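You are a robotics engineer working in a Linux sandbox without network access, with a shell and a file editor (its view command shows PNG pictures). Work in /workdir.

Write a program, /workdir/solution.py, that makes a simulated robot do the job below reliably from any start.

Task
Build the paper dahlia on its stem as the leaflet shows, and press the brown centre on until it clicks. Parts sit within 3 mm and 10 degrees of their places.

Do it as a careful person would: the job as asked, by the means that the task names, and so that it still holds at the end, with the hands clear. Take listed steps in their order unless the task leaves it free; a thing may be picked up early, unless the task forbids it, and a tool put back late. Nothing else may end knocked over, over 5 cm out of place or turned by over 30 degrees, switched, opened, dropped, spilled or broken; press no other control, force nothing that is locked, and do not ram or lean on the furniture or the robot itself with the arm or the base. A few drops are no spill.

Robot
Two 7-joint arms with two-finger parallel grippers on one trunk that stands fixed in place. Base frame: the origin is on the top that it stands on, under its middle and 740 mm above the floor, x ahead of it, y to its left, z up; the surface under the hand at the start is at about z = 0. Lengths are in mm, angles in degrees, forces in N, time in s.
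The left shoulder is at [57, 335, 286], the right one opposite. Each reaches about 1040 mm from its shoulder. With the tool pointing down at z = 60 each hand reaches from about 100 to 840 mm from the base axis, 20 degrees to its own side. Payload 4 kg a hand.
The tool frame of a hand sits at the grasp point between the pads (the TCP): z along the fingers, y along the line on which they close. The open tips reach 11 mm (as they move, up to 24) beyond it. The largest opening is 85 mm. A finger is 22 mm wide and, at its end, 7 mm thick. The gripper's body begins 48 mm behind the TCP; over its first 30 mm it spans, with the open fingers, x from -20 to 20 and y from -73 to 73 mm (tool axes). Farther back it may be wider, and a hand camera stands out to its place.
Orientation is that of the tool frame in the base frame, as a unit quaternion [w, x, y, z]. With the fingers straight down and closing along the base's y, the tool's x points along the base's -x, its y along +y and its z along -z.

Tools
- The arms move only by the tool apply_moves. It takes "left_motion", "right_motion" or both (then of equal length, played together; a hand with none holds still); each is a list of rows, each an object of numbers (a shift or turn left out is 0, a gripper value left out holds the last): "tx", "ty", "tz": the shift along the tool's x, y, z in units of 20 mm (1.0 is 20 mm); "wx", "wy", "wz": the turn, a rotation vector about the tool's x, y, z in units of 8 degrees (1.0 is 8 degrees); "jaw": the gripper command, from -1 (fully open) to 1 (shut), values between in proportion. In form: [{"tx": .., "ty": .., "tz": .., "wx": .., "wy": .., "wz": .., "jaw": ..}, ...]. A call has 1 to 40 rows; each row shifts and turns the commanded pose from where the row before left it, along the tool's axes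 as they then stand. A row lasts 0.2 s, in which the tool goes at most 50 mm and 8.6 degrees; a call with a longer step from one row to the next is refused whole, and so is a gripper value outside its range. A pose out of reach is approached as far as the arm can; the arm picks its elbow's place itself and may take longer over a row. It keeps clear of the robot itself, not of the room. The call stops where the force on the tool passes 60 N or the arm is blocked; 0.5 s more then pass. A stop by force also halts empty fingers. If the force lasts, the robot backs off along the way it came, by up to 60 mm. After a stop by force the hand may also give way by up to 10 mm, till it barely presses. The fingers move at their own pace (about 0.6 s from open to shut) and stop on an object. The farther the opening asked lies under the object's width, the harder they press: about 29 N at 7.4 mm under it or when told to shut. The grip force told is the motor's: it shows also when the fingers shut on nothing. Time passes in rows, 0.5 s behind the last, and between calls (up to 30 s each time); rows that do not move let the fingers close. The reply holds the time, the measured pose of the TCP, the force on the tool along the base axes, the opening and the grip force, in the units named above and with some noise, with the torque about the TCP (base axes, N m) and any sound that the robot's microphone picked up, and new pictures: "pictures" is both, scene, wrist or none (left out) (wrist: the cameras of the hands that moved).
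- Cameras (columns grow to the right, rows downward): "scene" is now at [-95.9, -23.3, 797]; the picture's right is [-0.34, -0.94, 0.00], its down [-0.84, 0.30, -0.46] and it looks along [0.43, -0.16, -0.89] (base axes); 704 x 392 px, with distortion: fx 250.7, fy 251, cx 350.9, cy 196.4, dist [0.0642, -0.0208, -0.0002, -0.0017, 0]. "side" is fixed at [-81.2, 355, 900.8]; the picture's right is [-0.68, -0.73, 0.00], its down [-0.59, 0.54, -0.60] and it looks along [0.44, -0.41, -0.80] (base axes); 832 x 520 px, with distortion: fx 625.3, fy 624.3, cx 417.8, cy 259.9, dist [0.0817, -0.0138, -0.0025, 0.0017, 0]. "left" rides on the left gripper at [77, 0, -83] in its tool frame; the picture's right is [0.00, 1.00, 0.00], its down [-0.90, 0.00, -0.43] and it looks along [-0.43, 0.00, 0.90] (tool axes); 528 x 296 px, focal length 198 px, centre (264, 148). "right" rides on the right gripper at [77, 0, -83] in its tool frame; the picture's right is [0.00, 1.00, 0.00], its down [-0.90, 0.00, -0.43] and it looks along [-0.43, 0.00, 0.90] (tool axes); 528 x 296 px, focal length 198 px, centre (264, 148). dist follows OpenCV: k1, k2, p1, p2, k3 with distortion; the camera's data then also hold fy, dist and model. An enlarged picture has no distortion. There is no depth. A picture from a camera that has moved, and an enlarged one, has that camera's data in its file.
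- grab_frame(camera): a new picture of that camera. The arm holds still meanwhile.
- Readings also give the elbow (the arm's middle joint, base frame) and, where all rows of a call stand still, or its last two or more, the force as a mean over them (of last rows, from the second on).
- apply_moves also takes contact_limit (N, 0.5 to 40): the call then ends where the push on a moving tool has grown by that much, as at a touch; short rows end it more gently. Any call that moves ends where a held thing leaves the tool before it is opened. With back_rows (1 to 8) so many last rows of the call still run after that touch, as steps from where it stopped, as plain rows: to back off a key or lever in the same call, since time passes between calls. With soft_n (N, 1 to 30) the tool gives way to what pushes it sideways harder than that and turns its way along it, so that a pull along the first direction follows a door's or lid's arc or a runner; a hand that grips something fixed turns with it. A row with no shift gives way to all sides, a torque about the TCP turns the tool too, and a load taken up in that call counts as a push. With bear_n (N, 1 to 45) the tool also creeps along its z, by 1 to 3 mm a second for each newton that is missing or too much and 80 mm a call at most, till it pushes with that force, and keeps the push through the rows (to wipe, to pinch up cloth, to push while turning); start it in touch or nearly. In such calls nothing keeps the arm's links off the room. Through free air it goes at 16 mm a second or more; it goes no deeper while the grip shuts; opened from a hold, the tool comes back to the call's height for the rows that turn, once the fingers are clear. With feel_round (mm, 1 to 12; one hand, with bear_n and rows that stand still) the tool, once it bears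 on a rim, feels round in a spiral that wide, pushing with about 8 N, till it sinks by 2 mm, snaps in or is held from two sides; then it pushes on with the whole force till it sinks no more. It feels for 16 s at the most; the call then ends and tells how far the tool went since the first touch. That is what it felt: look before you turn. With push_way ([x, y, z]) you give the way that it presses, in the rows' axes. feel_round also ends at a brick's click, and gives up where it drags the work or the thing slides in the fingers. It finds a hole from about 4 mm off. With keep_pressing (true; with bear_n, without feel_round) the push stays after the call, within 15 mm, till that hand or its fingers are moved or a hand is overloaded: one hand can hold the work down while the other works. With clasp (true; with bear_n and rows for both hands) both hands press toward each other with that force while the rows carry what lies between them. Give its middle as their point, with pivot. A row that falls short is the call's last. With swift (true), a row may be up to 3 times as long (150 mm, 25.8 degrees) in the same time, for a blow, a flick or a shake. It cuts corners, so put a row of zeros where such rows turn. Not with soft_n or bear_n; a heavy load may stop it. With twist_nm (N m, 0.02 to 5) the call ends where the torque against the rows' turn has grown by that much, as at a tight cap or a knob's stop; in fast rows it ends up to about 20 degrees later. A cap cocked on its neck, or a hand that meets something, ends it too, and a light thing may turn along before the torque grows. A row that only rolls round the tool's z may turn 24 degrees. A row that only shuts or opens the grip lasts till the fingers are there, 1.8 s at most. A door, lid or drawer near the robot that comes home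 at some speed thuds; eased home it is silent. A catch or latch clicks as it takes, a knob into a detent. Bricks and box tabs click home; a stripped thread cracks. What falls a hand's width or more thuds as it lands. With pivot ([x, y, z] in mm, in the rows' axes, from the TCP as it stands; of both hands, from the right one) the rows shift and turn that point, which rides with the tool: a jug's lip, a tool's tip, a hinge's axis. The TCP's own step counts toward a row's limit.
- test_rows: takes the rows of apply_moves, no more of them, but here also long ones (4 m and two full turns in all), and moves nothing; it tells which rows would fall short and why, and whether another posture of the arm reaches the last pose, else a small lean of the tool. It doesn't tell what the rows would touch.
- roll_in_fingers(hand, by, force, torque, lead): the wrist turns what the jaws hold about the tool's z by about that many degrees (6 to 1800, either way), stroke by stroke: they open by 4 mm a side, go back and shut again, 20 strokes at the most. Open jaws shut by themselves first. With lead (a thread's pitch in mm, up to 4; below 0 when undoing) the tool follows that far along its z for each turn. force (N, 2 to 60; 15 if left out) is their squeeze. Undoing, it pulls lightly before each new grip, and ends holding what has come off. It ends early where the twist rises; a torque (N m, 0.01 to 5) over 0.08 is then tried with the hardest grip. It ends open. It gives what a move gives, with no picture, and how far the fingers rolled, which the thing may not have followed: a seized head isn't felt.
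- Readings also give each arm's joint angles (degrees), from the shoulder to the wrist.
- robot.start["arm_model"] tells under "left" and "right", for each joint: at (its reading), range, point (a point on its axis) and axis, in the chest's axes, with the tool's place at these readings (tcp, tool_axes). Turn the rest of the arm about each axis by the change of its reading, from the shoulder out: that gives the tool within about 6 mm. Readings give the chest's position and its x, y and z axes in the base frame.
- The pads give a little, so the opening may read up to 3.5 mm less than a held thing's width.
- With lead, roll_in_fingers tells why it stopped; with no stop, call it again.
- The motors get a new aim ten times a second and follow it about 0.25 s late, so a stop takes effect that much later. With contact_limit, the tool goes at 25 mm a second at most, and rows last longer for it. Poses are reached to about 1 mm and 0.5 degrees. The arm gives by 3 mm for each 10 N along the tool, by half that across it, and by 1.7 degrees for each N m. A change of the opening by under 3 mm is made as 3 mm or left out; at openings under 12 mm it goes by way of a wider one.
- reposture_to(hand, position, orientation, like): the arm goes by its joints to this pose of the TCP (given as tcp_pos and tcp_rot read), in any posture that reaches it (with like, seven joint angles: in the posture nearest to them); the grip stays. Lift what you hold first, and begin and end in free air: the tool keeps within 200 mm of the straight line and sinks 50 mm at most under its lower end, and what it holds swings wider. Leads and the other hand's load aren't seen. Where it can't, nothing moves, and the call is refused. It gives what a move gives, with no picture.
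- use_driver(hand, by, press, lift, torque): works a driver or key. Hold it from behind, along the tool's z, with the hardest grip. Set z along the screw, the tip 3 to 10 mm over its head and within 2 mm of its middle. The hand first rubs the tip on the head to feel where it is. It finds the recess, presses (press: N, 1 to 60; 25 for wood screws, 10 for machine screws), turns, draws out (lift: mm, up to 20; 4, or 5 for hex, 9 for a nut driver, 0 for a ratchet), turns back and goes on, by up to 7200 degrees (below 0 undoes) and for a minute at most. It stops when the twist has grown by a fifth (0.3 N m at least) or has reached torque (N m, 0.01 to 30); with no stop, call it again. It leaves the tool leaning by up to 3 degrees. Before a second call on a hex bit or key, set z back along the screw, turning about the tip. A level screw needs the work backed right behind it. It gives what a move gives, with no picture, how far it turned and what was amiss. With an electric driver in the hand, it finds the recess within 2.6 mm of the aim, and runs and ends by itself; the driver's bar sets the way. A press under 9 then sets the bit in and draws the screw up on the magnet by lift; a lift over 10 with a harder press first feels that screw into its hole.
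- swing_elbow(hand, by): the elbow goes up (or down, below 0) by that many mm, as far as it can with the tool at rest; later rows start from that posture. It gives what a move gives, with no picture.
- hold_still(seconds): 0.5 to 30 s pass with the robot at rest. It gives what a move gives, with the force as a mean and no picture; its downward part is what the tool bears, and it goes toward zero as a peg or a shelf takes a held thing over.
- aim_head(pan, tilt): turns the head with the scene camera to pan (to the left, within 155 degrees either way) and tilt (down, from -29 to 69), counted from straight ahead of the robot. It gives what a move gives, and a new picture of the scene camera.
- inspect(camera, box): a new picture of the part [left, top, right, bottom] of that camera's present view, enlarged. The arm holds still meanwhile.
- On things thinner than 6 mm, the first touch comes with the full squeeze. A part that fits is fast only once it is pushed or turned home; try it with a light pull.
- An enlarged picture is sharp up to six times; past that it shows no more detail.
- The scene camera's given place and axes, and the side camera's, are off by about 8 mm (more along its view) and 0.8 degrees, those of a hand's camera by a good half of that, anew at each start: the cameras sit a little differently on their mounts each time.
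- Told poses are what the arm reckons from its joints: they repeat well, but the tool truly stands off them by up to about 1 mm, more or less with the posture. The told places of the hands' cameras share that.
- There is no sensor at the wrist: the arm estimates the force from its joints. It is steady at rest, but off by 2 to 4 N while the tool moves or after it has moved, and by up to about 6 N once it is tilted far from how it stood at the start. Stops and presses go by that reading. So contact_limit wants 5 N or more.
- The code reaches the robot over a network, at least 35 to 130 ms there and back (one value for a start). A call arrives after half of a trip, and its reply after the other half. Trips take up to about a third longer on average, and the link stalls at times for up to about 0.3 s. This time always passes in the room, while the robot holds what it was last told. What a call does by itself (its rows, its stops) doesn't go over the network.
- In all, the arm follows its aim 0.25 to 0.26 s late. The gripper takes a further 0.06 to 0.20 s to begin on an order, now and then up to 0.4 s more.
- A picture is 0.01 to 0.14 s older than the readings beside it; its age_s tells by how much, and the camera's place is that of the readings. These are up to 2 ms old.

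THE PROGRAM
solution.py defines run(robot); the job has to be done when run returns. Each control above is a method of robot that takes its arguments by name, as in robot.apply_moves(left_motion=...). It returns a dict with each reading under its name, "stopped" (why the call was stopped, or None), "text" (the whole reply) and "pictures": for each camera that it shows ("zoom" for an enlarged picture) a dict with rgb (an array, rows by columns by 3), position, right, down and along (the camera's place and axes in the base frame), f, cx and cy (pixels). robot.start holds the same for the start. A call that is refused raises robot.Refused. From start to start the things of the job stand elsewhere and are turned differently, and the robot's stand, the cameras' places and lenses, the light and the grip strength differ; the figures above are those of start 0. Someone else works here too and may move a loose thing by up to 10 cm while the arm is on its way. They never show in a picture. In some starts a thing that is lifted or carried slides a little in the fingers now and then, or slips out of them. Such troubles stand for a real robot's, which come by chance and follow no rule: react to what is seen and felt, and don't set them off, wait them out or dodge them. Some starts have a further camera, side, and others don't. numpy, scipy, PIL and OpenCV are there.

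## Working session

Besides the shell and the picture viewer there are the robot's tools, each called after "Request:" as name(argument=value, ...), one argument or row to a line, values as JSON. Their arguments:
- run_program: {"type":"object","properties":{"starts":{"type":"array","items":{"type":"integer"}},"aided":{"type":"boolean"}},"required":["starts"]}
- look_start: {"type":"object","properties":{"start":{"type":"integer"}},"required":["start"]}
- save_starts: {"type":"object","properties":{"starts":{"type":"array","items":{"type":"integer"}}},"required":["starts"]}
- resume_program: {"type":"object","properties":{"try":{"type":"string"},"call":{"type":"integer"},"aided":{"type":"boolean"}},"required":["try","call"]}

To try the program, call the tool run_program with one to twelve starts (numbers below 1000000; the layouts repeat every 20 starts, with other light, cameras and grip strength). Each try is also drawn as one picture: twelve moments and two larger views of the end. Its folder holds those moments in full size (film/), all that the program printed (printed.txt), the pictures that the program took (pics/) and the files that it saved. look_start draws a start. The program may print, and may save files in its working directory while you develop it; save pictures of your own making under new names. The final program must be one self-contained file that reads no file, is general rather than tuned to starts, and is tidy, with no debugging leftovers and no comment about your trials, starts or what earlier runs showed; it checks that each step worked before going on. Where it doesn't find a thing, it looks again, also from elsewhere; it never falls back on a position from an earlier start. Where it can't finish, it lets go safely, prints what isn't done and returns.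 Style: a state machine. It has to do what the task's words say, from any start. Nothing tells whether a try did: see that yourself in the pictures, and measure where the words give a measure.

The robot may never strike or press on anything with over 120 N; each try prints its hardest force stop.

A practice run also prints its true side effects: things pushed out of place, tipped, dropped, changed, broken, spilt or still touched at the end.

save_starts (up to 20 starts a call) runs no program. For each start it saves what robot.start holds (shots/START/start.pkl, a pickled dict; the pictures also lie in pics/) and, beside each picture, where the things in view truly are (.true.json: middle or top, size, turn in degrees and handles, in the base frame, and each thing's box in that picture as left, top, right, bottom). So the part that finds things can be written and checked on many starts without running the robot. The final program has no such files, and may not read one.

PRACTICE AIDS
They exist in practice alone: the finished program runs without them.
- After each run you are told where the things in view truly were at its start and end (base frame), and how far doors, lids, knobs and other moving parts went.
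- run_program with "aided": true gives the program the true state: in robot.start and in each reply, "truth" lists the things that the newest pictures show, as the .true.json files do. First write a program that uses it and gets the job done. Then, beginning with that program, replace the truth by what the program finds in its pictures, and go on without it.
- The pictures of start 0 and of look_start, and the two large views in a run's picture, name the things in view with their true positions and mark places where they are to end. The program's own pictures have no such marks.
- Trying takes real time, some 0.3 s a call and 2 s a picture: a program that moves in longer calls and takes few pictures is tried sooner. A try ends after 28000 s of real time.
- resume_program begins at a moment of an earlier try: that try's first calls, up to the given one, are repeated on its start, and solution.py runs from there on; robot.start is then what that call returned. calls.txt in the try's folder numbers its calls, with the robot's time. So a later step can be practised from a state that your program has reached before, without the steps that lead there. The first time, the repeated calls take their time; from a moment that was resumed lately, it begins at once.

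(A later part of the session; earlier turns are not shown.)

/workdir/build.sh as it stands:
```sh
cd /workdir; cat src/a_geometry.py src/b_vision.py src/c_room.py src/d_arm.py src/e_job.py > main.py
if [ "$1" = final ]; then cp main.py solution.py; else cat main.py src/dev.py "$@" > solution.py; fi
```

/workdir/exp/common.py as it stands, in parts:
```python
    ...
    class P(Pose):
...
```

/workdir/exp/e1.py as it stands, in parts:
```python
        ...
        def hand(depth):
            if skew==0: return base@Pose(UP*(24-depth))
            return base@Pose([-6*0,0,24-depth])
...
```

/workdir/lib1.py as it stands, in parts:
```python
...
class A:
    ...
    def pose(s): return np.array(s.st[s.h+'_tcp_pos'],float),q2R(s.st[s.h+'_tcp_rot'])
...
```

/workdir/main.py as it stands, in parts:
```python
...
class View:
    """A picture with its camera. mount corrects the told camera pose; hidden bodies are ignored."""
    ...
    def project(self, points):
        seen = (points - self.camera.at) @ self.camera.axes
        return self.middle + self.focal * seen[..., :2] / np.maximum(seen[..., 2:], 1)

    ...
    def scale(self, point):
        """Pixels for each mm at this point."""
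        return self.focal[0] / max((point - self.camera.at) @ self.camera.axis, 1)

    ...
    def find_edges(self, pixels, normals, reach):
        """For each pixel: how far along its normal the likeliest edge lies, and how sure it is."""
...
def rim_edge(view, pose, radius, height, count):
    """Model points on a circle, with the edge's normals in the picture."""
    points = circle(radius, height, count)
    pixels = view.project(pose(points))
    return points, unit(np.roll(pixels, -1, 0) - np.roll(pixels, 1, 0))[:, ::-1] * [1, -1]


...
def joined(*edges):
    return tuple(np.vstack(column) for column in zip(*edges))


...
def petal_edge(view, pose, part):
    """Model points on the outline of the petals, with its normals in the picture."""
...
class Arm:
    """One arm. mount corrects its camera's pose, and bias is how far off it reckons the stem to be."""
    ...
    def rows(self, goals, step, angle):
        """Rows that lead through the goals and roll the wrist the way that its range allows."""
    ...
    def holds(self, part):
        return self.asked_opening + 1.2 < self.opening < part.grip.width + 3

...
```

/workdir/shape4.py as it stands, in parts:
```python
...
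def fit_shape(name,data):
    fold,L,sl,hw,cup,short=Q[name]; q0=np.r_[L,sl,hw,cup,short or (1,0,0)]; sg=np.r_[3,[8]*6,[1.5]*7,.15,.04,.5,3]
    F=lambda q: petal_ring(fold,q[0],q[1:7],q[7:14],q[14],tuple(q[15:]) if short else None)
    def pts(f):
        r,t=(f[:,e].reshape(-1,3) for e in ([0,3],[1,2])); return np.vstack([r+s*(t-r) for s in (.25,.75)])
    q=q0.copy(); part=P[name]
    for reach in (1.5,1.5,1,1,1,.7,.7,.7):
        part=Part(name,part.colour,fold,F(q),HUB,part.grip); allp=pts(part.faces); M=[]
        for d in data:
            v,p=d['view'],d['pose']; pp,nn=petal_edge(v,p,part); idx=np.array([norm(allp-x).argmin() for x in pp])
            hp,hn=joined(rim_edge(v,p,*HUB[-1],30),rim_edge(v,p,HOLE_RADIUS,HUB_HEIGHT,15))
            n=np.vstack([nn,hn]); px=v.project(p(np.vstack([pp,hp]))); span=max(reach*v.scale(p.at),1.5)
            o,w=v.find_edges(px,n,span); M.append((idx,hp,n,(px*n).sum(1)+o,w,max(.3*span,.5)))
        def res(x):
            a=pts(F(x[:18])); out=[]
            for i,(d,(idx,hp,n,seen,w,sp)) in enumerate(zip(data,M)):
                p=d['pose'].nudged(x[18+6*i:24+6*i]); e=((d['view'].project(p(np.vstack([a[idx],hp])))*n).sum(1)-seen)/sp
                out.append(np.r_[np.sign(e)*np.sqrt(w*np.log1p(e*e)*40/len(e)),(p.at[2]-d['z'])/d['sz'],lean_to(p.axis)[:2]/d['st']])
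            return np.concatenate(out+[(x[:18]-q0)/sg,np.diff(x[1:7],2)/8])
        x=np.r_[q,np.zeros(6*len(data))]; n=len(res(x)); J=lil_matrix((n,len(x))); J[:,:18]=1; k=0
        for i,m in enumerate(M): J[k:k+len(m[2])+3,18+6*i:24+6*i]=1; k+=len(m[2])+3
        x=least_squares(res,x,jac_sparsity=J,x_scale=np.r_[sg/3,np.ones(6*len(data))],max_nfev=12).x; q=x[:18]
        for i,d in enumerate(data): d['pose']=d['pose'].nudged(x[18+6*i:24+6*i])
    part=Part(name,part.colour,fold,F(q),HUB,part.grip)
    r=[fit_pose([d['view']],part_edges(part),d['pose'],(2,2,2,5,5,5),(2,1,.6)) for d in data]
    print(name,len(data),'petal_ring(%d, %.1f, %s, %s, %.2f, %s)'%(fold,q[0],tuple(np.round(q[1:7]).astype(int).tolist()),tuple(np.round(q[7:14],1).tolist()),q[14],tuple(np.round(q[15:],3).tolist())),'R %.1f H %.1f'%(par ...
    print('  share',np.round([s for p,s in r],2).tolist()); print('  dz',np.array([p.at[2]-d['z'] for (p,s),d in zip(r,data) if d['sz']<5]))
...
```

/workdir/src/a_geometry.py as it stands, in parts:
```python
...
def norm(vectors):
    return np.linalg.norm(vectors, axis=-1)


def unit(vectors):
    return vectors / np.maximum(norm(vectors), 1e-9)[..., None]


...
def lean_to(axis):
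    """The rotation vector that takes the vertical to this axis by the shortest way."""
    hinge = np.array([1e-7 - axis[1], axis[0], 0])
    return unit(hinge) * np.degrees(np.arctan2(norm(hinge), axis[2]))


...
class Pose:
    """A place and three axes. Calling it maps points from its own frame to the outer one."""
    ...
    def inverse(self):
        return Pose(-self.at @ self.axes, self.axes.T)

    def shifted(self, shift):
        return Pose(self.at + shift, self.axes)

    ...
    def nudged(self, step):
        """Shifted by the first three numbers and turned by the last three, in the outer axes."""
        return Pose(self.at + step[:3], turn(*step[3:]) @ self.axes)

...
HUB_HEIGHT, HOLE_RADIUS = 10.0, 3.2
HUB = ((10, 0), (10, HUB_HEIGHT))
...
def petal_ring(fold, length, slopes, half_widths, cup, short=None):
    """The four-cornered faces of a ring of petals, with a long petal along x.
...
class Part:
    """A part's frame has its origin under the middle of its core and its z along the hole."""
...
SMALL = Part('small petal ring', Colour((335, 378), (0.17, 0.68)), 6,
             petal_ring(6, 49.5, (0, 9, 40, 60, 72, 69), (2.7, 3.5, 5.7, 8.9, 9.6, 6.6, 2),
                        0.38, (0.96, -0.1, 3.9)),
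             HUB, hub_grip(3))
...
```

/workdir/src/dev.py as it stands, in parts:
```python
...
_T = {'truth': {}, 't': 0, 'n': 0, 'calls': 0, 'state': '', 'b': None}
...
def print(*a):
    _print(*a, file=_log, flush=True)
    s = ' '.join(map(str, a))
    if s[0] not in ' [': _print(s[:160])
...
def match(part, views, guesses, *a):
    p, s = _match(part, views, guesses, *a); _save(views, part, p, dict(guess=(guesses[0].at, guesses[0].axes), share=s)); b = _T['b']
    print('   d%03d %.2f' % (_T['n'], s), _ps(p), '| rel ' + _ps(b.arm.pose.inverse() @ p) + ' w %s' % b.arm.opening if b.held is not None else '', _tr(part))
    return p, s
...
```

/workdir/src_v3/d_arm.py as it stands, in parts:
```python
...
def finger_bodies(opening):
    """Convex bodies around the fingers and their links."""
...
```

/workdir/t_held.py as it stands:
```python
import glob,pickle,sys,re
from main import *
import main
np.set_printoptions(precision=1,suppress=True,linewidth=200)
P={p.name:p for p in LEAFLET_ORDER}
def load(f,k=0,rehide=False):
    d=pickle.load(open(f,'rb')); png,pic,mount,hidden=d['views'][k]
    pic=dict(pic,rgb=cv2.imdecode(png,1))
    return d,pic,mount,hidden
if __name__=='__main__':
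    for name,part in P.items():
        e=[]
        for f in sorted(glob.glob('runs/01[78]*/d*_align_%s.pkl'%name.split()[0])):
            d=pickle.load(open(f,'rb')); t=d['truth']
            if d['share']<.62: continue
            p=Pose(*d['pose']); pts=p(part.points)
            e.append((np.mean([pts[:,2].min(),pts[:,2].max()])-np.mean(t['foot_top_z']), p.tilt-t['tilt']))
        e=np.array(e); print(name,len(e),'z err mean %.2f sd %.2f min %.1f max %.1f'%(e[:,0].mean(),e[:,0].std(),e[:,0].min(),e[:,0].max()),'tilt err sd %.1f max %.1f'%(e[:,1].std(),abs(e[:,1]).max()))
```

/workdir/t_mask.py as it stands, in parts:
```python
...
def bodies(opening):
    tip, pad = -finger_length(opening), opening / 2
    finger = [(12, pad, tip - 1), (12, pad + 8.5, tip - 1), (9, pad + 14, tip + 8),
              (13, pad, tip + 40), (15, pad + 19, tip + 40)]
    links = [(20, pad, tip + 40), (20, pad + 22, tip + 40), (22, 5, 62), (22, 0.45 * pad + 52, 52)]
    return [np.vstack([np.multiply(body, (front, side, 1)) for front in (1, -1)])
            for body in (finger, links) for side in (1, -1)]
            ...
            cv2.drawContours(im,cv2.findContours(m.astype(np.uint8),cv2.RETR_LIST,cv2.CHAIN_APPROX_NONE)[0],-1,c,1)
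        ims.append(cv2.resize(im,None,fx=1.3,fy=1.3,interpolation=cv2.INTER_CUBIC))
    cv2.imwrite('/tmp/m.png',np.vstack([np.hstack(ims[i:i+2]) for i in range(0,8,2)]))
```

View /tmp/m.png

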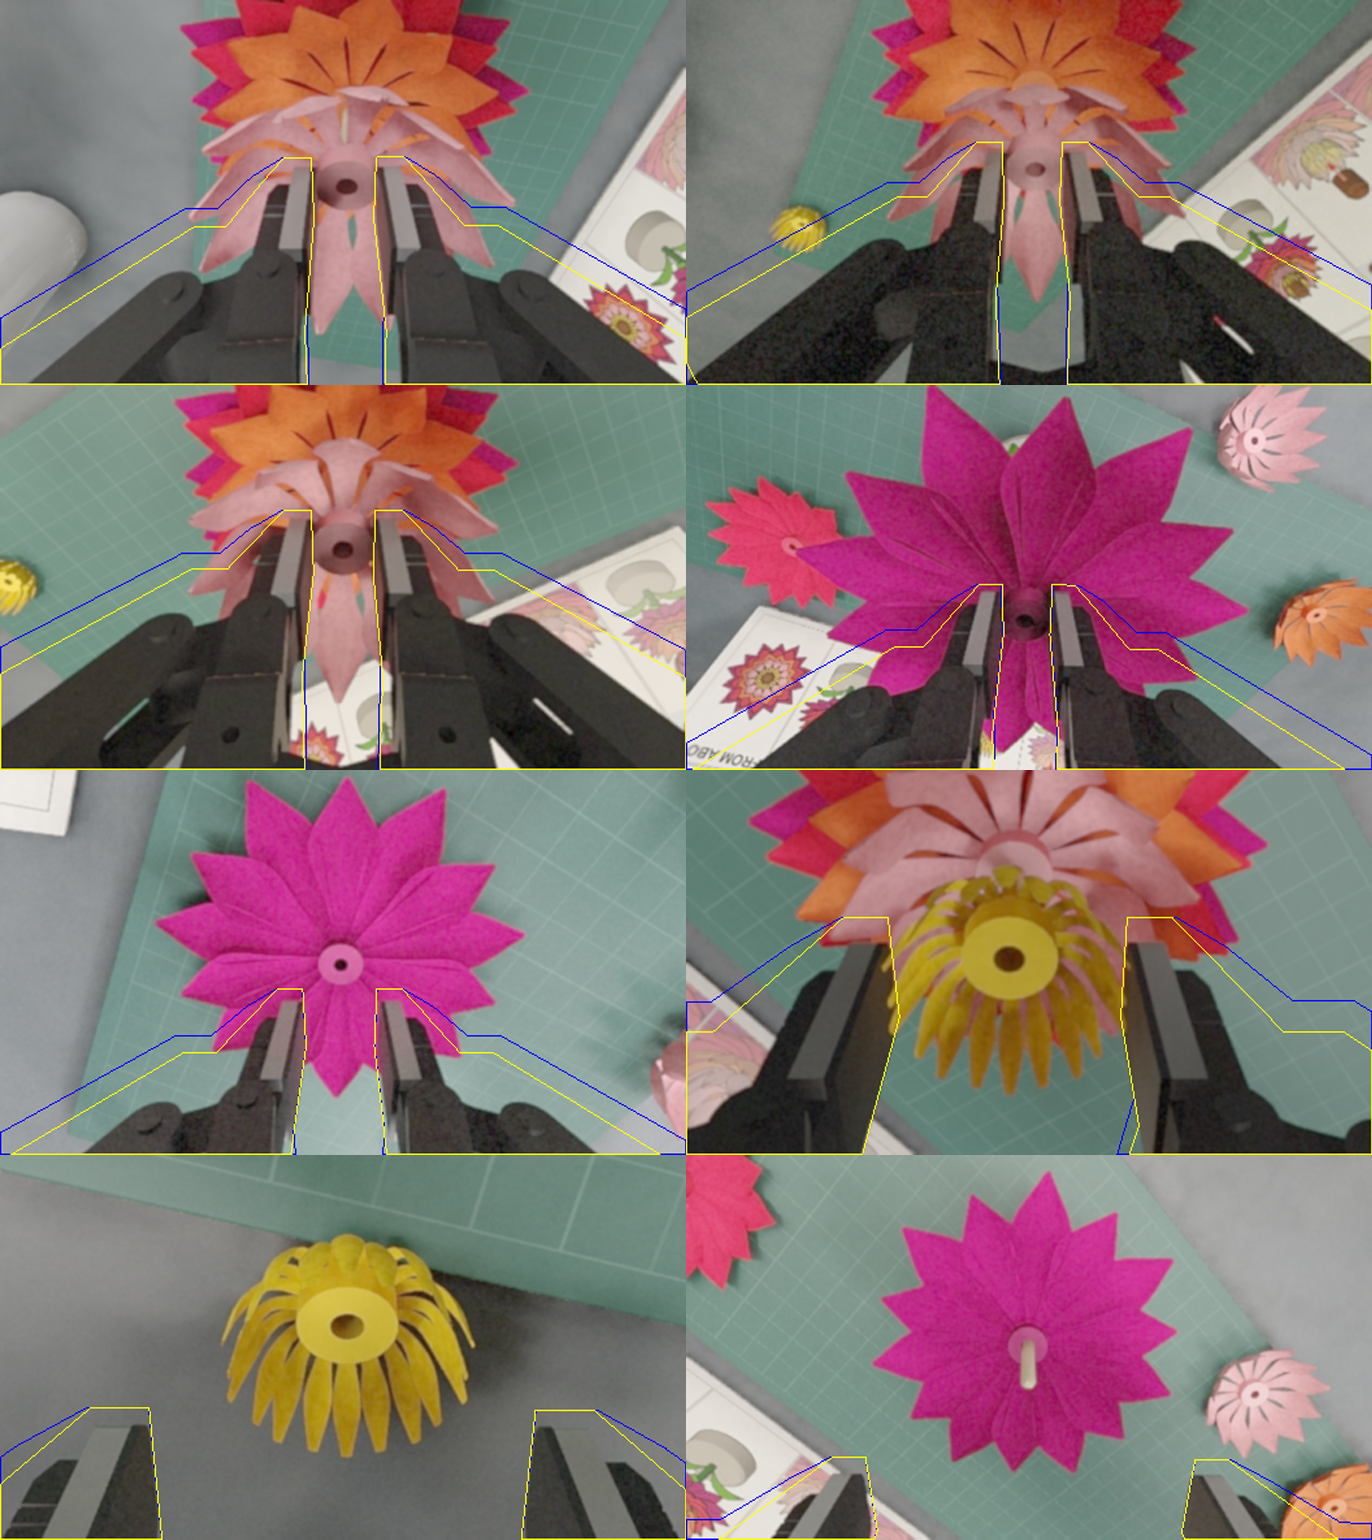

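```bash
cd /workdir && python3 - <<'E'
s=open('t_mask.py').read()
i=s.index('    finger = ['); j=s.index('    return [np.vstack')
s=s[:i]+'''    finger = [(12, pad, tip - 1), (12, pad + 8.5, tip - 1), (9, pad + 15, tip + 5),
              (12, pad, tip + 44), (10, pad + 17, tip + 44)]
    links = [(18, pad, tip + 51), (10, pad + 36, tip + 49), (22, 5, 66), (16, 0.45 * pad + 58, 66)]
'''+s[j:]
s=s.replace("fx=1.3,fy=1.3","fx=.95,fy=.95")
open('t_mask.py','w').write(s)
E
python3 t_mask.py
```

```text
(no output)
```

View /tmp/m.png

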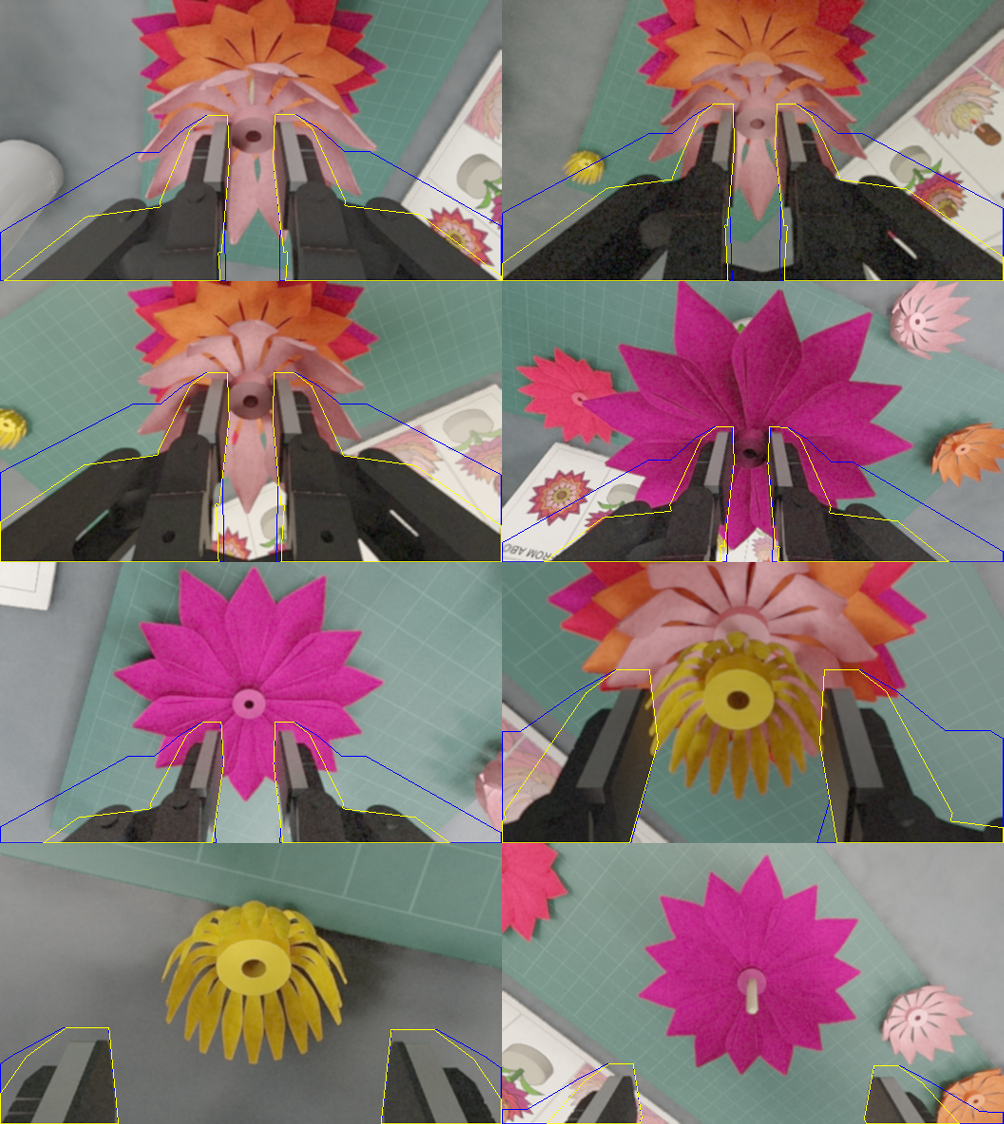

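```bash
cd /workdir && python3 - <<'E'
s=open('src/d_arm.py').read()
i=s.index('    finger = ['); j=s.index('    return [np.vstack')
s=s[:i]+'''    finger = [(12, pad, tip - 1), (12, pad + 8.5, tip - 1), (9, pad + 15, tip + 5),
              (12, pad, tip + 44), (10, pad + 17, tip + 44)]
    links = [(19, pad, tip + 47), (10, pad + 38, tip + 43), (22, 5, 66), (16, 0.45 * pad + 60, 64)]
'''+s[j:]
open('src/d_arm.py','w').write(s)
E
sh build.sh; cat > shape5.py <<'E'
from t_held import *
from scipy.sparse import lil_matrix
def getview(f):
    d,pic,mount,hidden=load(f); hand=Pose(*d['hand'])
    loc=hand.inverse()(hidden[-4]); w=2*loc[0,1]
    return d,View(pic,mount,list(hidden[:-4])+[hand(b) for b in finger_bodies(abs(w))])
def pts(f):
    r,t=(f[:,e].reshape(-1,3) for e in ([0,3],[1,2])); return np.vstack([r+s*(t-r) for s in (.25,.75)])
def data_for(tag,per=1):
    data=[]
    for run in sorted(glob.glob('runs/01[789]*')+glob.glob('runs/02*')):
        for st in ('grasp','lift','align','verify'):
            for f in sorted(glob.glob(run+'/d*_%s_%s.pkl'%(st,tag)))[:per]:
                d,v=getview(f); t=d['truth']
                if d['share']<.62 or not t or t['tilt']>(0 if st in('grasp','verify') else 4): continue
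                p=Pose(*d['pose']); z=np.mean(t['foot_top_z'])-16.0-.4
                p=p.shifted(unit(p.at-v.camera.at)*(z-p.at[2])/unit(p.at-v.camera.at)[2])
                data.append(dict(f=f,st=st,view=v,pose=p,p0=Pose(*d['pose']),z=z,tilt=t['tilt'],sz=.5,stl=.5 if t['tilt']==0 else 1 if t['tilt']==1 else 99))
    return data
def report(part,data):
    for st in ('grasp','lift','align','verify'):
        r=[(d,)+match(part,[d['view']],[d['p0']]) for d in data if d['st']==st]
        e=np.array([(p.at[2]-d['z'],p.tilt-d['tilt'],s) for d,p,s in r])
        print('  ',st,len(r),'z %.2f+-%.2f [%.1f %.1f] tilt %.2f+-%.2f share %.2f min %.2f'%(e[:,0].mean(),e[:,0].std(),e[:,0].min(),e[:,0].max(),e[:,1].mean(),e[:,1].std(),e[:,2].mean(),e[:,2].min()))
if __name__=='__main__':
    part=SMALL; data=data_for('small'); report(part,data)
    fold,L,sl,hw,cup,short=6, 49.5, (0, 9, 40, 60, 72, 69), (2.7, 3.5, 5.7, 8.9, 9.6, 6.6, 2),0.38, (0.96, -0.1, 3.9)
    q0=np.r_[L,sl,hw,cup,short]; sg=np.r_[3,[8]*6,[1.5]*7,.15,.04,.5,3]
    F=lambda q: petal_ring(fold,q[0],q[1:7],q[7:14],q[14],tuple(q[15:])); q=q0.copy()
    for reach in (1.5,1.5,1,1,1,.7,.7,.7):
        part=Part('s',SMALL.colour,fold,F(q),HUB,SMALL.grip); allp=pts(part.faces); M=[]
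        for d in data:
            v,p=d['view'],d['pose']; pp,nn=petal_edge(v,p,part); idx=np.array([norm(allp-x).argmin() for x in pp])
            hp,hn=joined(rim_edge(v,p,*HUB[-1],30),rim_edge(v,p,HOLE_RADIUS,HUB_HEIGHT,15))
            n=np.vstack([nn,hn]); px=v.project(p(np.vstack([pp,hp]))); span=max(reach*v.scale(p.at),1.5)
            o,w=v.find_edges(px,n,span); M.append((idx,hp,n,(px*n).sum(1)+o,w,max(.3*span,.5)))
        def res(x):
            a=pts(F(x[:18])); out=[]
            for i,(d,(idx,hp,n,seen,w,sp)) in enumerate(zip(data,M)):
                p=d['pose'].nudged(x[18+6*i:24+6*i]); e=((d['view'].project(p(np.vstack([a[idx],hp])))*n).sum(1)-seen)/sp
                out.append(np.r_[np.sign(e)*np.sqrt(w*np.log1p(e*e)*40/len(e)),(p.at[2]-d['z'])/d['sz'],lean_to(p.axis)[:2]/d['stl']])
            return np.concatenate(out+[(x[:18]-q0)/sg,np.diff(x[1:7],2)/8])
        x=np.r_[q,np.zeros(6*len(data))]; n=len(res(x)); J=lil_matrix((n,len(x))); J[:,:18]=1; k=0
        for i,m in enumerate(M): J[k:k+len(m[2])+3,18+6*i:24+6*i]=1; k+=len(m[2])+3
        x=least_squares(res,x,jac_sparsity=J,x_scale=np.r_[sg/3,np.ones(6*len(data))],max_nfev=12).x; q=x[:18]
        for i,d in enumerate(data): d['pose']=d['pose'].nudged(x[18+6*i:24+6*i])
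    part=Part('s',SMALL.colour,fold,F(q),HUB,SMALL.grip)
    print('petal_ring(%d, %.1f, %s, %s, %.2f, %s)'%(fold,q[0],tuple(np.round(q[1:7]).astype(int).tolist()),tuple(np.round(q[7:14],1).tolist()),q[14],tuple(np.round(q[15:],3).tolist())),'R %.1f H %.1f'%(part.radius,part.height))
    report(part,data)
E
time python3 shape5.py
```

```text
   grasp 15 z 0.69+-0.43 [0.1 1.6] tilt 0.33+-0.19 share 0.90 min 0.85
   lift 16 z 0.07+-0.65 [-1.0 1.1] tilt 0.80+-0.61 share 0.81 min 0.72
   align 19 z -0.26+-0.56 [-1.2 1.1] tilt -0.22+-0.51 share 0.81 min 0.76
   verify 19 z -0.67+-0.36 [-1.7 0.0] tilt 0.22+-0.14 share 0.93 min 0.92
petal_ring(6, 46.7, (1, 3, 34, 52, 73, 73), (2.5, 3.5, 5.3, 8.2, 9.7, 8.3, 4.2), 0.45, (0.965, -0.394, 4.7)) R 41.3 H 26.5
   grasp 15 z 0.64+-0.35 [-0.2 1.2] tilt 0.33+-0.16 share 0.93 min 0.86
   lift 16 z 0.17+-0.49 [-0.7 1.0] tilt 0.67+-0.48 share 0.84 min 0.79
   align 19 z 0.05+-0.38 [-0.7 0.7] tilt -0.05+-0.50 share 0.82 min 0.78
   verify 19 z -0.52+-0.36 [-1.5 0.3] tilt 0.23+-0.11 share 0.93 min 0.89
real	0m33.721s
user	0m43.641s
sys	0m0.625s
```

```bash
cd /workdir && cat > t_reg.py <<'E'
from shape5 import *
for name,part in P.items():
    for st in ('align','seat'):
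        e=[]
        for run in sorted(glob.glob('runs/018*')):
            for f in sorted(glob.glob(run+'/d*_%s_%s.pkl'%(st,name.split()[0])))[:1]:
                d,v=getview(f); t=d['truth']; v.focal[0]*=1-part.grip.give
                p0=Pose(*d['pose']); p,s=match(part,[v],[p0]); z=p(part.points)[:,2]
                e.append((np.mean([z.min(),z.max()])-np.mean(t['foot_top_z']),norm(p.at-p0.at),s,d['share']))
        e=np.array(e); print('%-20s %-6s z %.2f+-%.2f moved max %.1f share %.2f (min %.2f) was %.2f (min %.2f)'%(name,st,e[:,0].mean(),e[:,0].std(),e[:,1].max(),e[:,2].mean(),e[:,2].min(),e[:,3].mean(),e[:,3].min()))
E
python3 t_reg.py; cat exp/common.py; ls exp
```

```text
calyx                align  z -0.22+-0.29 moved max 0.1 share 0.96 (min 0.94) was 0.96 (min 0.94)
calyx                seat   z -0.28+-0.36 moved max 0.2 share 0.86 (min 0.71) was 0.85 (min 0.69)
largest petal ring   align  z -0.23+-0.30 moved max 0.1 share 0.95 (min 0.92) was 0.95 (min 0.91)
largest petal ring   seat   z -0.24+-0.36 moved max 0.1 share 0.86 (min 0.81) was 0.86 (min 0.82)
large petal ring     align  z -0.87+-0.28 moved max 0.1 share 0.95 (min 0.89) was 0.95 (min 0.89)
large petal ring     seat   z -0.72+-0.30 moved max 0.0 share 0.87 (min 0.82) was 0.86 (min 0.82)
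medium petal ring    align  z -0.29+-0.38 moved max 0.2 share 0.93 (min 0.90) was 0.93 (min 0.88)
medium petal ring    seat   z -0.26+-0.29 moved max 0.3 share 0.83 (min 0.72) was 0.82 (min 0.70)
small petal ring     align  z -1.96+-0.32 moved max 3.5 share 0.81 (min 0.76) was 0.82 (min 0.77)
small petal ring     seat   z -2.09+-0.28 moved max 1.2 share 0.79 (min 0.72) was 0.80 (min 0.75)
stamen ring          align  z -1.30+-0.57 moved max 0.1 share 0.92 (min 0.90) was 0.92 (min 0.91)
stamen ring          seat   z -1.39+-0.36 moved max 0.1 share 0.89 (min 0.87) was 0.89 (min 0.85)
brown centre         align  z -1.48+-0.34 moved max 0.0 share 0.96 (min 0.90) was 0.95 (min 0.90)
brown centre         seat   z -1.56+-0.35 moved max 0.0 share 0.96 (min 0.93) was 0.96 (min 0.92)

def deform(view, part, pose, hand):
    yy=(pose.inverse()@hand).axes[:,1]; R=turn(0,0,bearing(yy))
    class P(Pose):
        def inverse(s):
            i=np.linalg.inv(s.axes); return Pose(-i@s.at,i)
    def place(n,_):
        q=pose.nudged(n[:6]); S=R@np.array([[1+n[6],n[7],0],[n[7],1-n[6],0],[0,0,1+n[8]]])@R.T
        return P(q.at,q.axes@S)
    n,sh=fit_edges([view],part_edges(part),place,np.array([3,3,5,4,4,4,.1,.1,.1]),(1.5,1,.6,.6))
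    return 'along grip %.1f%% shear %.1f%% share %.2f'%(200*n[6],200*n[7],sh)
def setup(robot, side, mount):
    robot=_Spy(robot); b=Builder(robot); _T['b']=b; b.arm=b.arms[side]; b.arm.mount=np.array(mount); return robot,b,b.arm
def rd(robot, arm, tag=''):
    o=robot.hold_still(seconds=0.5); arm.note(o); s=arm.side
    print(tag, o[s+'_tcp_pos'], 'F', o[s+'_ft_force'], 'w', o[s+'_width'], 'g', o[s+'_grasp_force']); return o
common.py
e1.py
e2.py
m.py
```

```bash
cd /workdir && cat > exp/drop.py <<'E'

import random as _rnd
_D = {'plan': None, 'done': {}, 'rng': None}
_play = Arm.play
def _dplay(self, rows, **limits):
    b = _T['b']
    if _D['rng'] is None: _D['rng'] = _rnd.Random(float(self.robot.start['left_tcp_pos'][0]) + SEED)
    rng = _D['rng']
    if b and b.held is not None and _T['state'] == 'align' and len(rows) > 4 and not limits and b.part.name not in _D['done'] and self.holds(b.part):
        _D['done'][b.part.name] = 1
        if rng.random() < PDROP:
            k = max(1, int(len(rows) * rng.uniform(LO, HI)))
            _play(self, rows[:k]); w = self.asked_opening
            _play(self, [{'jaw': float(1 - 2 * (b.part.grip.width + 4) / 85)}]); self.robot.hold_still(seconds=0.5)
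            _play(self, [{'jaw': float(1 - 2 * w / 85)}])
            print('DROP %s at %s from stem' % (b.part.name, self.pose.at - b.room.stand.at))
            return 'dropped'
    return _play(self, rows, **limits)
Arm.play = _dplay
E
echo "SEED, PDROP, LO, HI = 1, 0.6, 0.15, 1.05" > exp/p.py; sh build.sh exp/p.py exp/drop.py
```

```text
(no output)
```

Request:
run_program(
  starts=[80,81,82,83,85,86,87,90],
  aided=true,
)

```text
start 80: the program ran to its end; ended at 1635 s after 1174 calls; force stops 0; side effects: none; picture: runs/019_start80/film.png
truly, at the start (base frame, mm): calyx middle [235.0, -197.0, 14.0], turned 175.0 degrees; largest petal ring middle [415.0, 152.0, 16.0], turned -90.0 degrees; large petal ring middle [422.0, -237.0, 20.0], turned -90.0 degrees; medium petal ring middle [234.0, 262.0, 24.0], turned -35.0 degrees; small petal ring middle [501.0, 302.0, 25.0], turned 64.0 degrees; stamen ring middle [152.0, -311.0, 12.0], turned 20.0 degrees; flower centre middle [244.0, 120.0, 23.0], turned -56.0 degrees; dahlia stem stand middle [315.0, -25.0, 86.0], turned -90.0 degrees; dahlia leaflet middle [640.0, -28.0, 133.0], turned -88.0 degrees; dahlia project board middle [360.0, -25.0, 5.0], turned -90.0 degrees
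truly, at the end (base frame, mm): calyx middle [315.0, -25.0, 99.0], turned 151.0 degrees; largest petal ring middle [312.0, -25.0, 110.0], turned 169.0 degrees; large petal ring middle [317.0, -25.0, 125.0], turned 15.0 degrees; medium petal ring middle [315.0, -25.0, 139.0], turned 31.0 degrees; small petal ring middle [315.0, -25.0, 150.0], turned -29.0 degrees; stamen ring middle [152.0, -311.0, 12.0], turned 20.0 degrees; flower centre middle [243.0, 121.0, 23.0], turned -56.0 degrees
DROP calyx at [ -70.1 -146.2  220.9] from stem
calyx, align: the left arm was stopped: dropped
DROP largest petal ring at [ 69.1 130.  220.5] from stem
largest petal ring, align: the left arm was stopped: dropped
largest petal ring, grasp: it has moved
large petal ring, lift: the right arm was stopped: stopped in row 5 (right hand): the held thing left the tool; the commanded pose is now the measured one
DROP large petal ring at [  91.5 -179.6  220.7] from stem
large petal ring, align: the right arm was stopped: dropped
DROP medium petal ring at [-30.8 115.4 220.9] from stem
medium petal ring, align: the right arm was stopped: dropped
stamen ring, examine: it is nowhere in sight
stamen ring, examine: it is nowhere in sight
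stamen ring, examine: it is nowhere in sight
stamen ring, examine: it is nowhere in sight
stamen ring, examine: it is nowhere in sight
stamen ring, examine: it is nowhere in sight
stamen ring, examine: it is nowhere in sight
stamen ring, examine: it is nowhere in sight
stamen ring, examine: it is nowhere in sight
stamen ring, examine: it is nowhere in sight
stamen ring, examine: it is nowhere in sight
stamen ring, examine: it is nowhere in sight
stamen ring, examine: it is nowhere in sight
stamen ring, examine: it is nowhere in sight
stamen ring, examine: it is nowhere in sight
stamen ring, examine: it is nowhere in sight
stamen ring, examine: it is nowhere in sight
Not done: stamen ring, brown centre

start 81: the program ran to its end; ended at 614 s after 431 calls; force stops 0; side effects: none; picture: runs/019_start81/film.png
truly, at the start (base frame, mm): calyx middle [242.0, -314.0, 14.0], turned -177.0 degrees; largest petal ring middle [415.0, 102.0, 16.0], turned -90.0 degrees; large petal ring middle [443.0, -264.0, 20.0], turned 95.0 degrees; medium petal ring middle [319.0, 256.0, 24.0], turned -96.0 degrees; small petal ring middle [200.0, 78.0, 22.0], turned -44.0 degrees; stamen ring middle [234.0, -426.0, 21.0], turned -118.0 degrees; flower centre middle [491.0, 215.0, 23.0], turned 5.0 degrees; dahlia leaflet middle [644.0, -98.0, 133.0], turned -91.0 degrees; dahlia stem stand middle [315.0, -75.0, 86.0], turned -90.0 degrees; dahlia project board middle [360.0, -75.0, 5.0], turned -90.0 degrees
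truly, at the end (base frame, mm): calyx middle [315.0, -76.0, 99.0], turned 150.0 degrees; largest petal ring middle [313.0, -77.0, 110.0], turned -142.0 degrees; large petal ring middle [313.0, -75.0, 125.0], turned 167.0 degrees; medium petal ring middle [311.0, 68.0, 24.0], turned -172.0 degrees; small petal ring middle [200.0, 78.0, 22.0], turned -44.0 degrees; stamen ring middle [234.0, -426.0, 21.0], turned -118.0 degrees; flower centre middle [491.0, 215.0, 23.0], turned 5.0 degrees
DROP medium petal ring at [  0.3  87.6 221.8] from stem
medium petal ring, align: the left arm was stopped: dropped
medium petal ring, grasp: no hand can get at it
medium petal ring, grasp: no hand can get at it
medium petal ring, grasp: no hand can get at it
medium petal ring, grasp: no hand can get at it
medium petal ring, grasp: no hand can get at it
medium petal ring, grasp: no hand can get at it
medium petal ring, grasp: no hand can get at it
medium petal ring, grasp: no hand can get at it
medium petal ring, grasp: no hand can get at it
medium petal ring, grasp: no hand can get at it
medium petal ring, grasp: no hand can get at it
medium petal ring, grasp: no hand can get at it
medium petal ring, grasp: no hand can get at it
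medium petal ring, grasp: no hand can get at it
medium petal ring, grasp: no hand can get at it
medium petal ring, grasp: no hand can get at it
Not done: medium petal ring, small petal ring, stamen ring, brown centre

start 82: the program ran to its end; ended at 685 s after 475 calls; force stops 1, the hardest at 60 N; side effects: none; picture: runs/019_start82/film.png
truly, at the start (base frame, mm): calyx middle [197.0, -232.0, 14.0], turned 94.0 degrees; largest petal ring middle [365.0, 202.0, 16.0], turned -90.0 degrees; large petal ring middle [372.0, -187.0, 20.0], turned -90.0 degrees; medium petal ring middle [200.0, 331.0, 24.0], turned 16.0 degrees; small petal ring middle [220.0, 175.0, 25.0], turned -90.0 degrees; stamen ring middle [200.0, -340.0, 21.0], turned -95.0 degrees; flower centre middle [447.0, 329.0, 23.0], turned -56.0 degrees; dahlia leaflet middle [584.0, 60.0, 133.0], turned -90.0 degrees; dahlia stem stand middle [265.0, 25.0, 86.0], turned -90.0 degrees; dahlia project board middle [310.0, 25.0, 5.0], turned -90.0 degrees
truly, at the end (base frame, mm): calyx middle [265.0, 24.0, 99.0], turned 90.0 degrees; largest petal ring middle [262.0, 25.0, 110.0], turned 167.0 degrees; large petal ring middle [268.0, 25.0, 125.0], turned 12.0 degrees; medium petal ring middle [237.0, 120.0, 38.0], turned 5.0 degrees; small petal ring middle [228.0, 168.0, 34.0], turned -104.0 degrees; stamen ring middle [200.0, -340.0, 21.0], turned -95.0 degrees; flower centre middle [447.0, 329.0, 23.0], turned -56.0 degrees
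DROP calyx at [ -60.7 -227.7  220.6] from stem
calyx, align: the left arm was stopped: dropped
largest petal ring, grasp: it has moved
DROP medium petal ring at [-24.3 110.8 221.3] from stem
medium petal ring, align: the right arm was stopped: dropped
medium petal ring, grasp: no hand can get at it
medium petal ring, grasp: no hand can get at it
medium petal ring, grasp: no hand can get at it
medium petal ring, grasp: no hand can get at it
medium petal ring, grasp: no hand can get at it
medium petal ring, grasp: no hand can get at it
medium petal ring, grasp: no hand can get at it
medium petal ring, grasp: no hand can get at it
medium petal ring, grasp: no hand can get at it
medium petal ring, grasp: no hand can get at it
medium petal ring, grasp: no hand can get at it
medium petal ring, grasp: no hand can get at it
medium petal ring, grasp: no hand can get at it
medium petal ring, grasp: no hand can get at it
medium petal ring, grasp: no hand can get at it
medium petal ring, grasp: no hand can get at it
Not done: medium petal ring, small petal ring, stamen ring, brown centre

start 83: the program ran to its end; ended at 1044 s after 698 calls; force stops 0; side effects: none; picture: runs/019_start83/film.png
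truly, at the start (base frame, mm): calyx middle [199.0, -260.0, 11.0], turned -53.0 degrees; largest petal ring middle [415.0, 102.0, 16.0], turned -90.0 degrees; large petal ring middle [404.0, -276.0, 20.0], turned 10.0 degrees; medium petal ring middle [214.0, 255.0, 24.0], turned 51.0 degrees; small petal ring middle [270.0, 75.0, 25.0], turned -90.0 degrees; stamen ring middle [230.0, -429.0, 21.0], turned -70.0 degrees; flower centre middle [501.0, 234.0, 23.0], turned 116.0 degrees; dahlia leaflet middle [638.0, -61.0, 133.0], turned -91.0 degrees; dahlia stem stand middle [315.0, -75.0, 86.0], turned -90.0 degrees; dahlia project board middle [360.0, -75.0, 5.0], turned -90.0 degrees
truly, at the end (base frame, mm): calyx middle [316.0, -75.0, 99.0], turned 150.0 degrees; largest petal ring middle [312.0, -75.0, 110.0], turned 169.0 degrees; large petal ring middle [314.0, -73.0, 125.0], turned 117.0 degrees; medium petal ring middle [283.0, 19.0, 40.0], turned 53.0 degrees; small petal ring middle [275.0, 78.0, 25.0], turned -99.0 degrees; stamen ring middle [230.0, -429.0, 21.0], turned -70.0 degrees; flower centre middle [501.0, 234.0, 23.0], turned 116.0 degrees
DROP medium petal ring at [-32.3 111.1 221.1] from stem
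medium petal ring, align: the right arm was stopped: dropped
medium petal ring, grasp: no hand can get at it
medium petal ring, grasp: no hand can get at it
medium petal ring, grasp: no hand can get at it
medium petal ring, grasp: no hand can get at it
medium petal ring, grasp: no hand can get at it
medium petal ring, grasp: no hand can get at it
medium petal ring, grasp: no hand can get at it
medium petal ring, grasp: no hand can get at it
medium petal ring, grasp: no hand can get at it
medium petal ring, grasp: no hand can get at it
medium petal ring, grasp: no hand can get at it
medium petal ring, grasp: no hand can get at it
medium petal ring, grasp: no hand can get at it
medium petal ring, grasp: no hand can get at it
medium petal ring, grasp: no hand can get at it
medium petal ring, grasp: no hand can get at it
Not done: medium petal ring, small petal ring, stamen ring, brown centre

start 85: the program ran to its end; ended at 866 s after 643 calls; force stops 0; side effects: none; picture: runs/019_start85/film.png
truly, at the start (base frame, mm): calyx middle [243.0, -180.0, 14.0], turned 58.0 degrees; largest petal ring middle [446.0, 140.0, 16.0], turned 179.0 degrees; large petal ring middle [448.0, -240.0, 20.0], turned -84.0 degrees; medium petal ring middle [241.0, 368.0, 18.0], turned 66.0 degrees; small petal ring middle [288.0, 218.0, 25.0], turned 59.0 degrees; stamen ring middle [262.0, -366.0, 21.0], turned 95.0 degrees; flower centre middle [452.0, 252.0, 23.0], turned 6.0 degrees; dahlia stem stand middle [315.0, -25.0, 86.0], turned -90.0 degrees; dahlia project board middle [360.0, -25.0, 5.0], turned -90.0 degrees; dahlia leaflet middle [643.0, 28.0, 133.0], turned -91.0 degrees
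truly, at the end (base frame, mm): calyx middle [315.0, -25.0, 99.0], turned 32.0 degrees; largest petal ring middle [314.0, -23.0, 110.0], turned 119.0 degrees; large petal ring middle [317.0, -24.0, 125.0], turned 13.0 degrees; medium petal ring middle [315.0, -25.0, 139.0], turned 91.0 degrees; small petal ring middle [315.0, -25.0, 150.0], turned -29.0 degrees; stamen ring middle [315.0, -25.0, 156.0], turned -162.0 degrees; flower centre middle [315.0, -25.0, 168.0], turned -82.0 degrees
DROP large petal ring at [ -0.1  -0.3 221. ] from stem
large petal ring, align: the right arm was stopped: dropped
DROP medium petal ring at [-52.7 263.3 220.2] from stem
medium petal ring, align: the left arm was stopped: dropped
stamen ring, grasp: the fingers have not closed on it
The dahlia is built and its centre has clicked on.

start 86: the program ran to its end; ended at 711 s after 546 calls; force stops 0; side effects: none; picture: runs/019_start86/film.png
truly, at the start (base frame, mm): calyx middle [265.0, -187.0, 14.0], turned -172.0 degrees; largest petal ring middle [415.0, 152.0, 16.0], turned -90.0 degrees; large petal ring middle [455.0, -208.0, 20.0], turned -91.0 degrees; medium petal ring middle [246.0, 319.0, 24.0], turned -18.0 degrees; small petal ring middle [233.0, 115.0, 25.0], turned -34.0 degrees; stamen ring middle [240.0, -317.0, 21.0], turned -132.0 degrees; flower centre middle [477.0, 304.0, 23.0], turned -37.0 degrees; dahlia leaflet middle [641.0, -57.0, 133.0], turned -89.0 degrees; dahlia project board middle [360.0, -25.0, 5.0], turned -90.0 degrees; dahlia stem stand middle [315.0, -25.0, 86.0], turned -90.0 degrees
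truly, at the end (base frame, mm): calyx middle [315.0, -25.0, 99.0], turned 149.0 degrees; largest petal ring middle [313.0, -26.0, 110.0], turned -141.0 degrees; large petal ring middle [315.0, -27.0, 125.0], turned -90.0 degrees; medium petal ring middle [314.0, -24.0, 139.0], turned 30.0 degrees; small petal ring middle [315.0, -24.0, 150.0], turned -30.0 degrees; stamen ring middle [315.0, -25.0, 156.0], turned -162.0 degrees; flower centre middle [315.0, -25.0, 168.0], turned -13.0 degrees
DROP calyx at [-16.2 -55.5 221.5] from stem
calyx, align: the left arm was stopped: dropped
calyx, lift: the left arm fell short
DROP large petal ring at [ 70.5 -89.7 221.2] from stem
large petal ring, align: the right arm was stopped: dropped
DROP brown centre at [ 63.8 125.7 221.6] from stem
brown centre, align: the left arm was stopped: dropped
The dahlia is built and its centre has clicked on.

start 87: the program ran to its end; ended at 818 s after 617 calls; force stops 0; side effects: none; picture: runs/019_start87/film.png
truly, at the start (base frame, mm): calyx middle [275.0, -206.0, 14.0], turned -164.0 degrees; largest petal ring middle [415.0, 152.0, 16.0], turned -90.0 degrees; large petal ring middle [422.0, -237.0, 20.0], turned -90.0 degrees; medium petal ring middle [241.0, 344.0, 24.0], turned 127.0 degrees; small petal ring middle [229.0, 179.0, 25.0], turned 144.0 degrees; stamen ring middle [225.0, -371.0, 21.0], turned -105.0 degrees; flower centre middle [449.0, 274.0, 23.0], turned -54.0 degrees; dahlia leaflet middle [629.0, -10.0, 133.0], turned -91.0 degrees; dahlia stem stand middle [315.0, -25.0, 86.0], turned -90.0 degrees; dahlia project board middle [360.0, -25.0, 5.0], turned -90.0 degrees
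truly, at the end (base frame, mm): calyx middle [315.0, -25.0, 99.0], turned 91.0 degrees; largest petal ring middle [312.0, -24.0, 110.0], turned 168.0 degrees; large petal ring middle [317.0, -25.0, 125.0], turned 12.0 degrees; medium petal ring middle [315.0, -25.0, 139.0], turned -150.0 degrees; small petal ring middle [315.0, -25.0, 150.0], turned 148.0 degrees; stamen ring middle [315.0, -25.0, 156.0], turned -90.0 degrees; flower centre middle [315.0, -25.0, 168.0], turned -144.0 degrees
DROP calyx at [-13.1 -53.  221.2] from stem
calyx, align: the left arm was stopped: dropped
calyx, lift: the left arm fell short
DROP large petal ring at [ 49.5 -96.6 221.8] from stem
large petal ring, align: the right arm was stopped: dropped
medium petal ring, grasp: the fingers do not get deep enough
DROP small petal ring at [-65.1 154.1 220.7] from stem
small petal ring, align: the right arm was stopped: dropped
DROP stamen ring at [ -7.  -27.7 221.6] from stem
stamen ring, align: the left arm was stopped: dropped
The dahlia is built and its centre has clicked on.

start 90: the program ran to its end; ended at 1654 s after 1170 calls; force stops 0; side effects: none; picture: runs/019_start90/film.png
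truly, at the start (base frame, mm): calyx middle [192.0, -276.0, 14.0], turned -7.0 degrees; largest petal ring middle [365.0, 52.0, 16.0], turned -90.0 degrees; large petal ring middle [372.0, -337.0, 20.0], turned -90.0 degrees; medium petal ring middle [251.0, 230.0, 24.0], turned 2.0 degrees; small petal ring middle [220.0, 25.0, 25.0], turned -90.0 degrees; stamen ring middle [252.0, -436.0, 21.0], turned 94.0 degrees; flower centre middle [356.0, 242.0, 23.0], turned -4.0 degrees; dahlia leaflet middle [584.0, -143.0, 133.0], turned -88.0 degrees; dahlia project board middle [310.0, -125.0, 5.0], turned -90.0 degrees; dahlia stem stand middle [265.0, -125.0, 86.0], turned -90.0 degrees
truly, at the end (base frame, mm): calyx middle [265.0, -125.0, 99.0], turned -94.0 degrees; largest petal ring middle [267.0, -127.0, 110.0], turned -38.0 degrees; large petal ring middle [267.0, -124.0, 126.0], turned 13.0 degrees; medium petal ring middle [265.0, -124.0, 140.0], turned 32.0 degrees; small petal ring middle [265.0, -124.0, 151.0], turned -30.0 degrees; stamen ring middle [265.0, -124.0, 157.0], turned -90.0 degrees; flower centre middle [282.0, -67.0, 141.0], turned -89.0 degrees
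DROP calyx at [-46.6 -97.5 220.7] from stem
calyx, align: the left arm was stopped: dropped
largest petal ring, grasp: the fingers have not closed on it
DROP large petal ring at [ -2.4   0.5 221.3] from stem
large petal ring, align: the right arm was stopped: dropped
DROP medium petal ring at [-13.7 325.3 220.3] from stem
medium petal ring, align: the right arm was stopped: dropped
DROP stamen ring at [ -10.  -231.9  220.2] from stem
stamen ring, align: the right arm was stopped: dropped
DROP brown centre at [ 13.2  55.7 222.1] from stem
brown centre, align: the left arm was stopped: dropped
brown centre, examine: it is nowhere in sight
brown centre, examine: it is nowhere in sight
brown centre, examine: it is nowhere in sight
brown centre, examine: it is nowhere in sight
brown centre, examine: it is nowhere in sight
brown centre, examine: it is nowhere in sight
brown centre, examine: it is nowhere in sight
brown centre, examine: it is nowhere in sight
brown centre, examine: it is nowhere in sight
brown centre, examine: it is nowhere in sight
brown centre, examine: it is nowhere in sight
brown centre, examine: it is nowhere in sight
brown centre, examine: it is nowhere in sight
brown centre, examine: it is nowhere in sight
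brown centre, examine: it is nowhere in sight
brown centre, examine: it is nowhere in sight
Not done: brown centre
```

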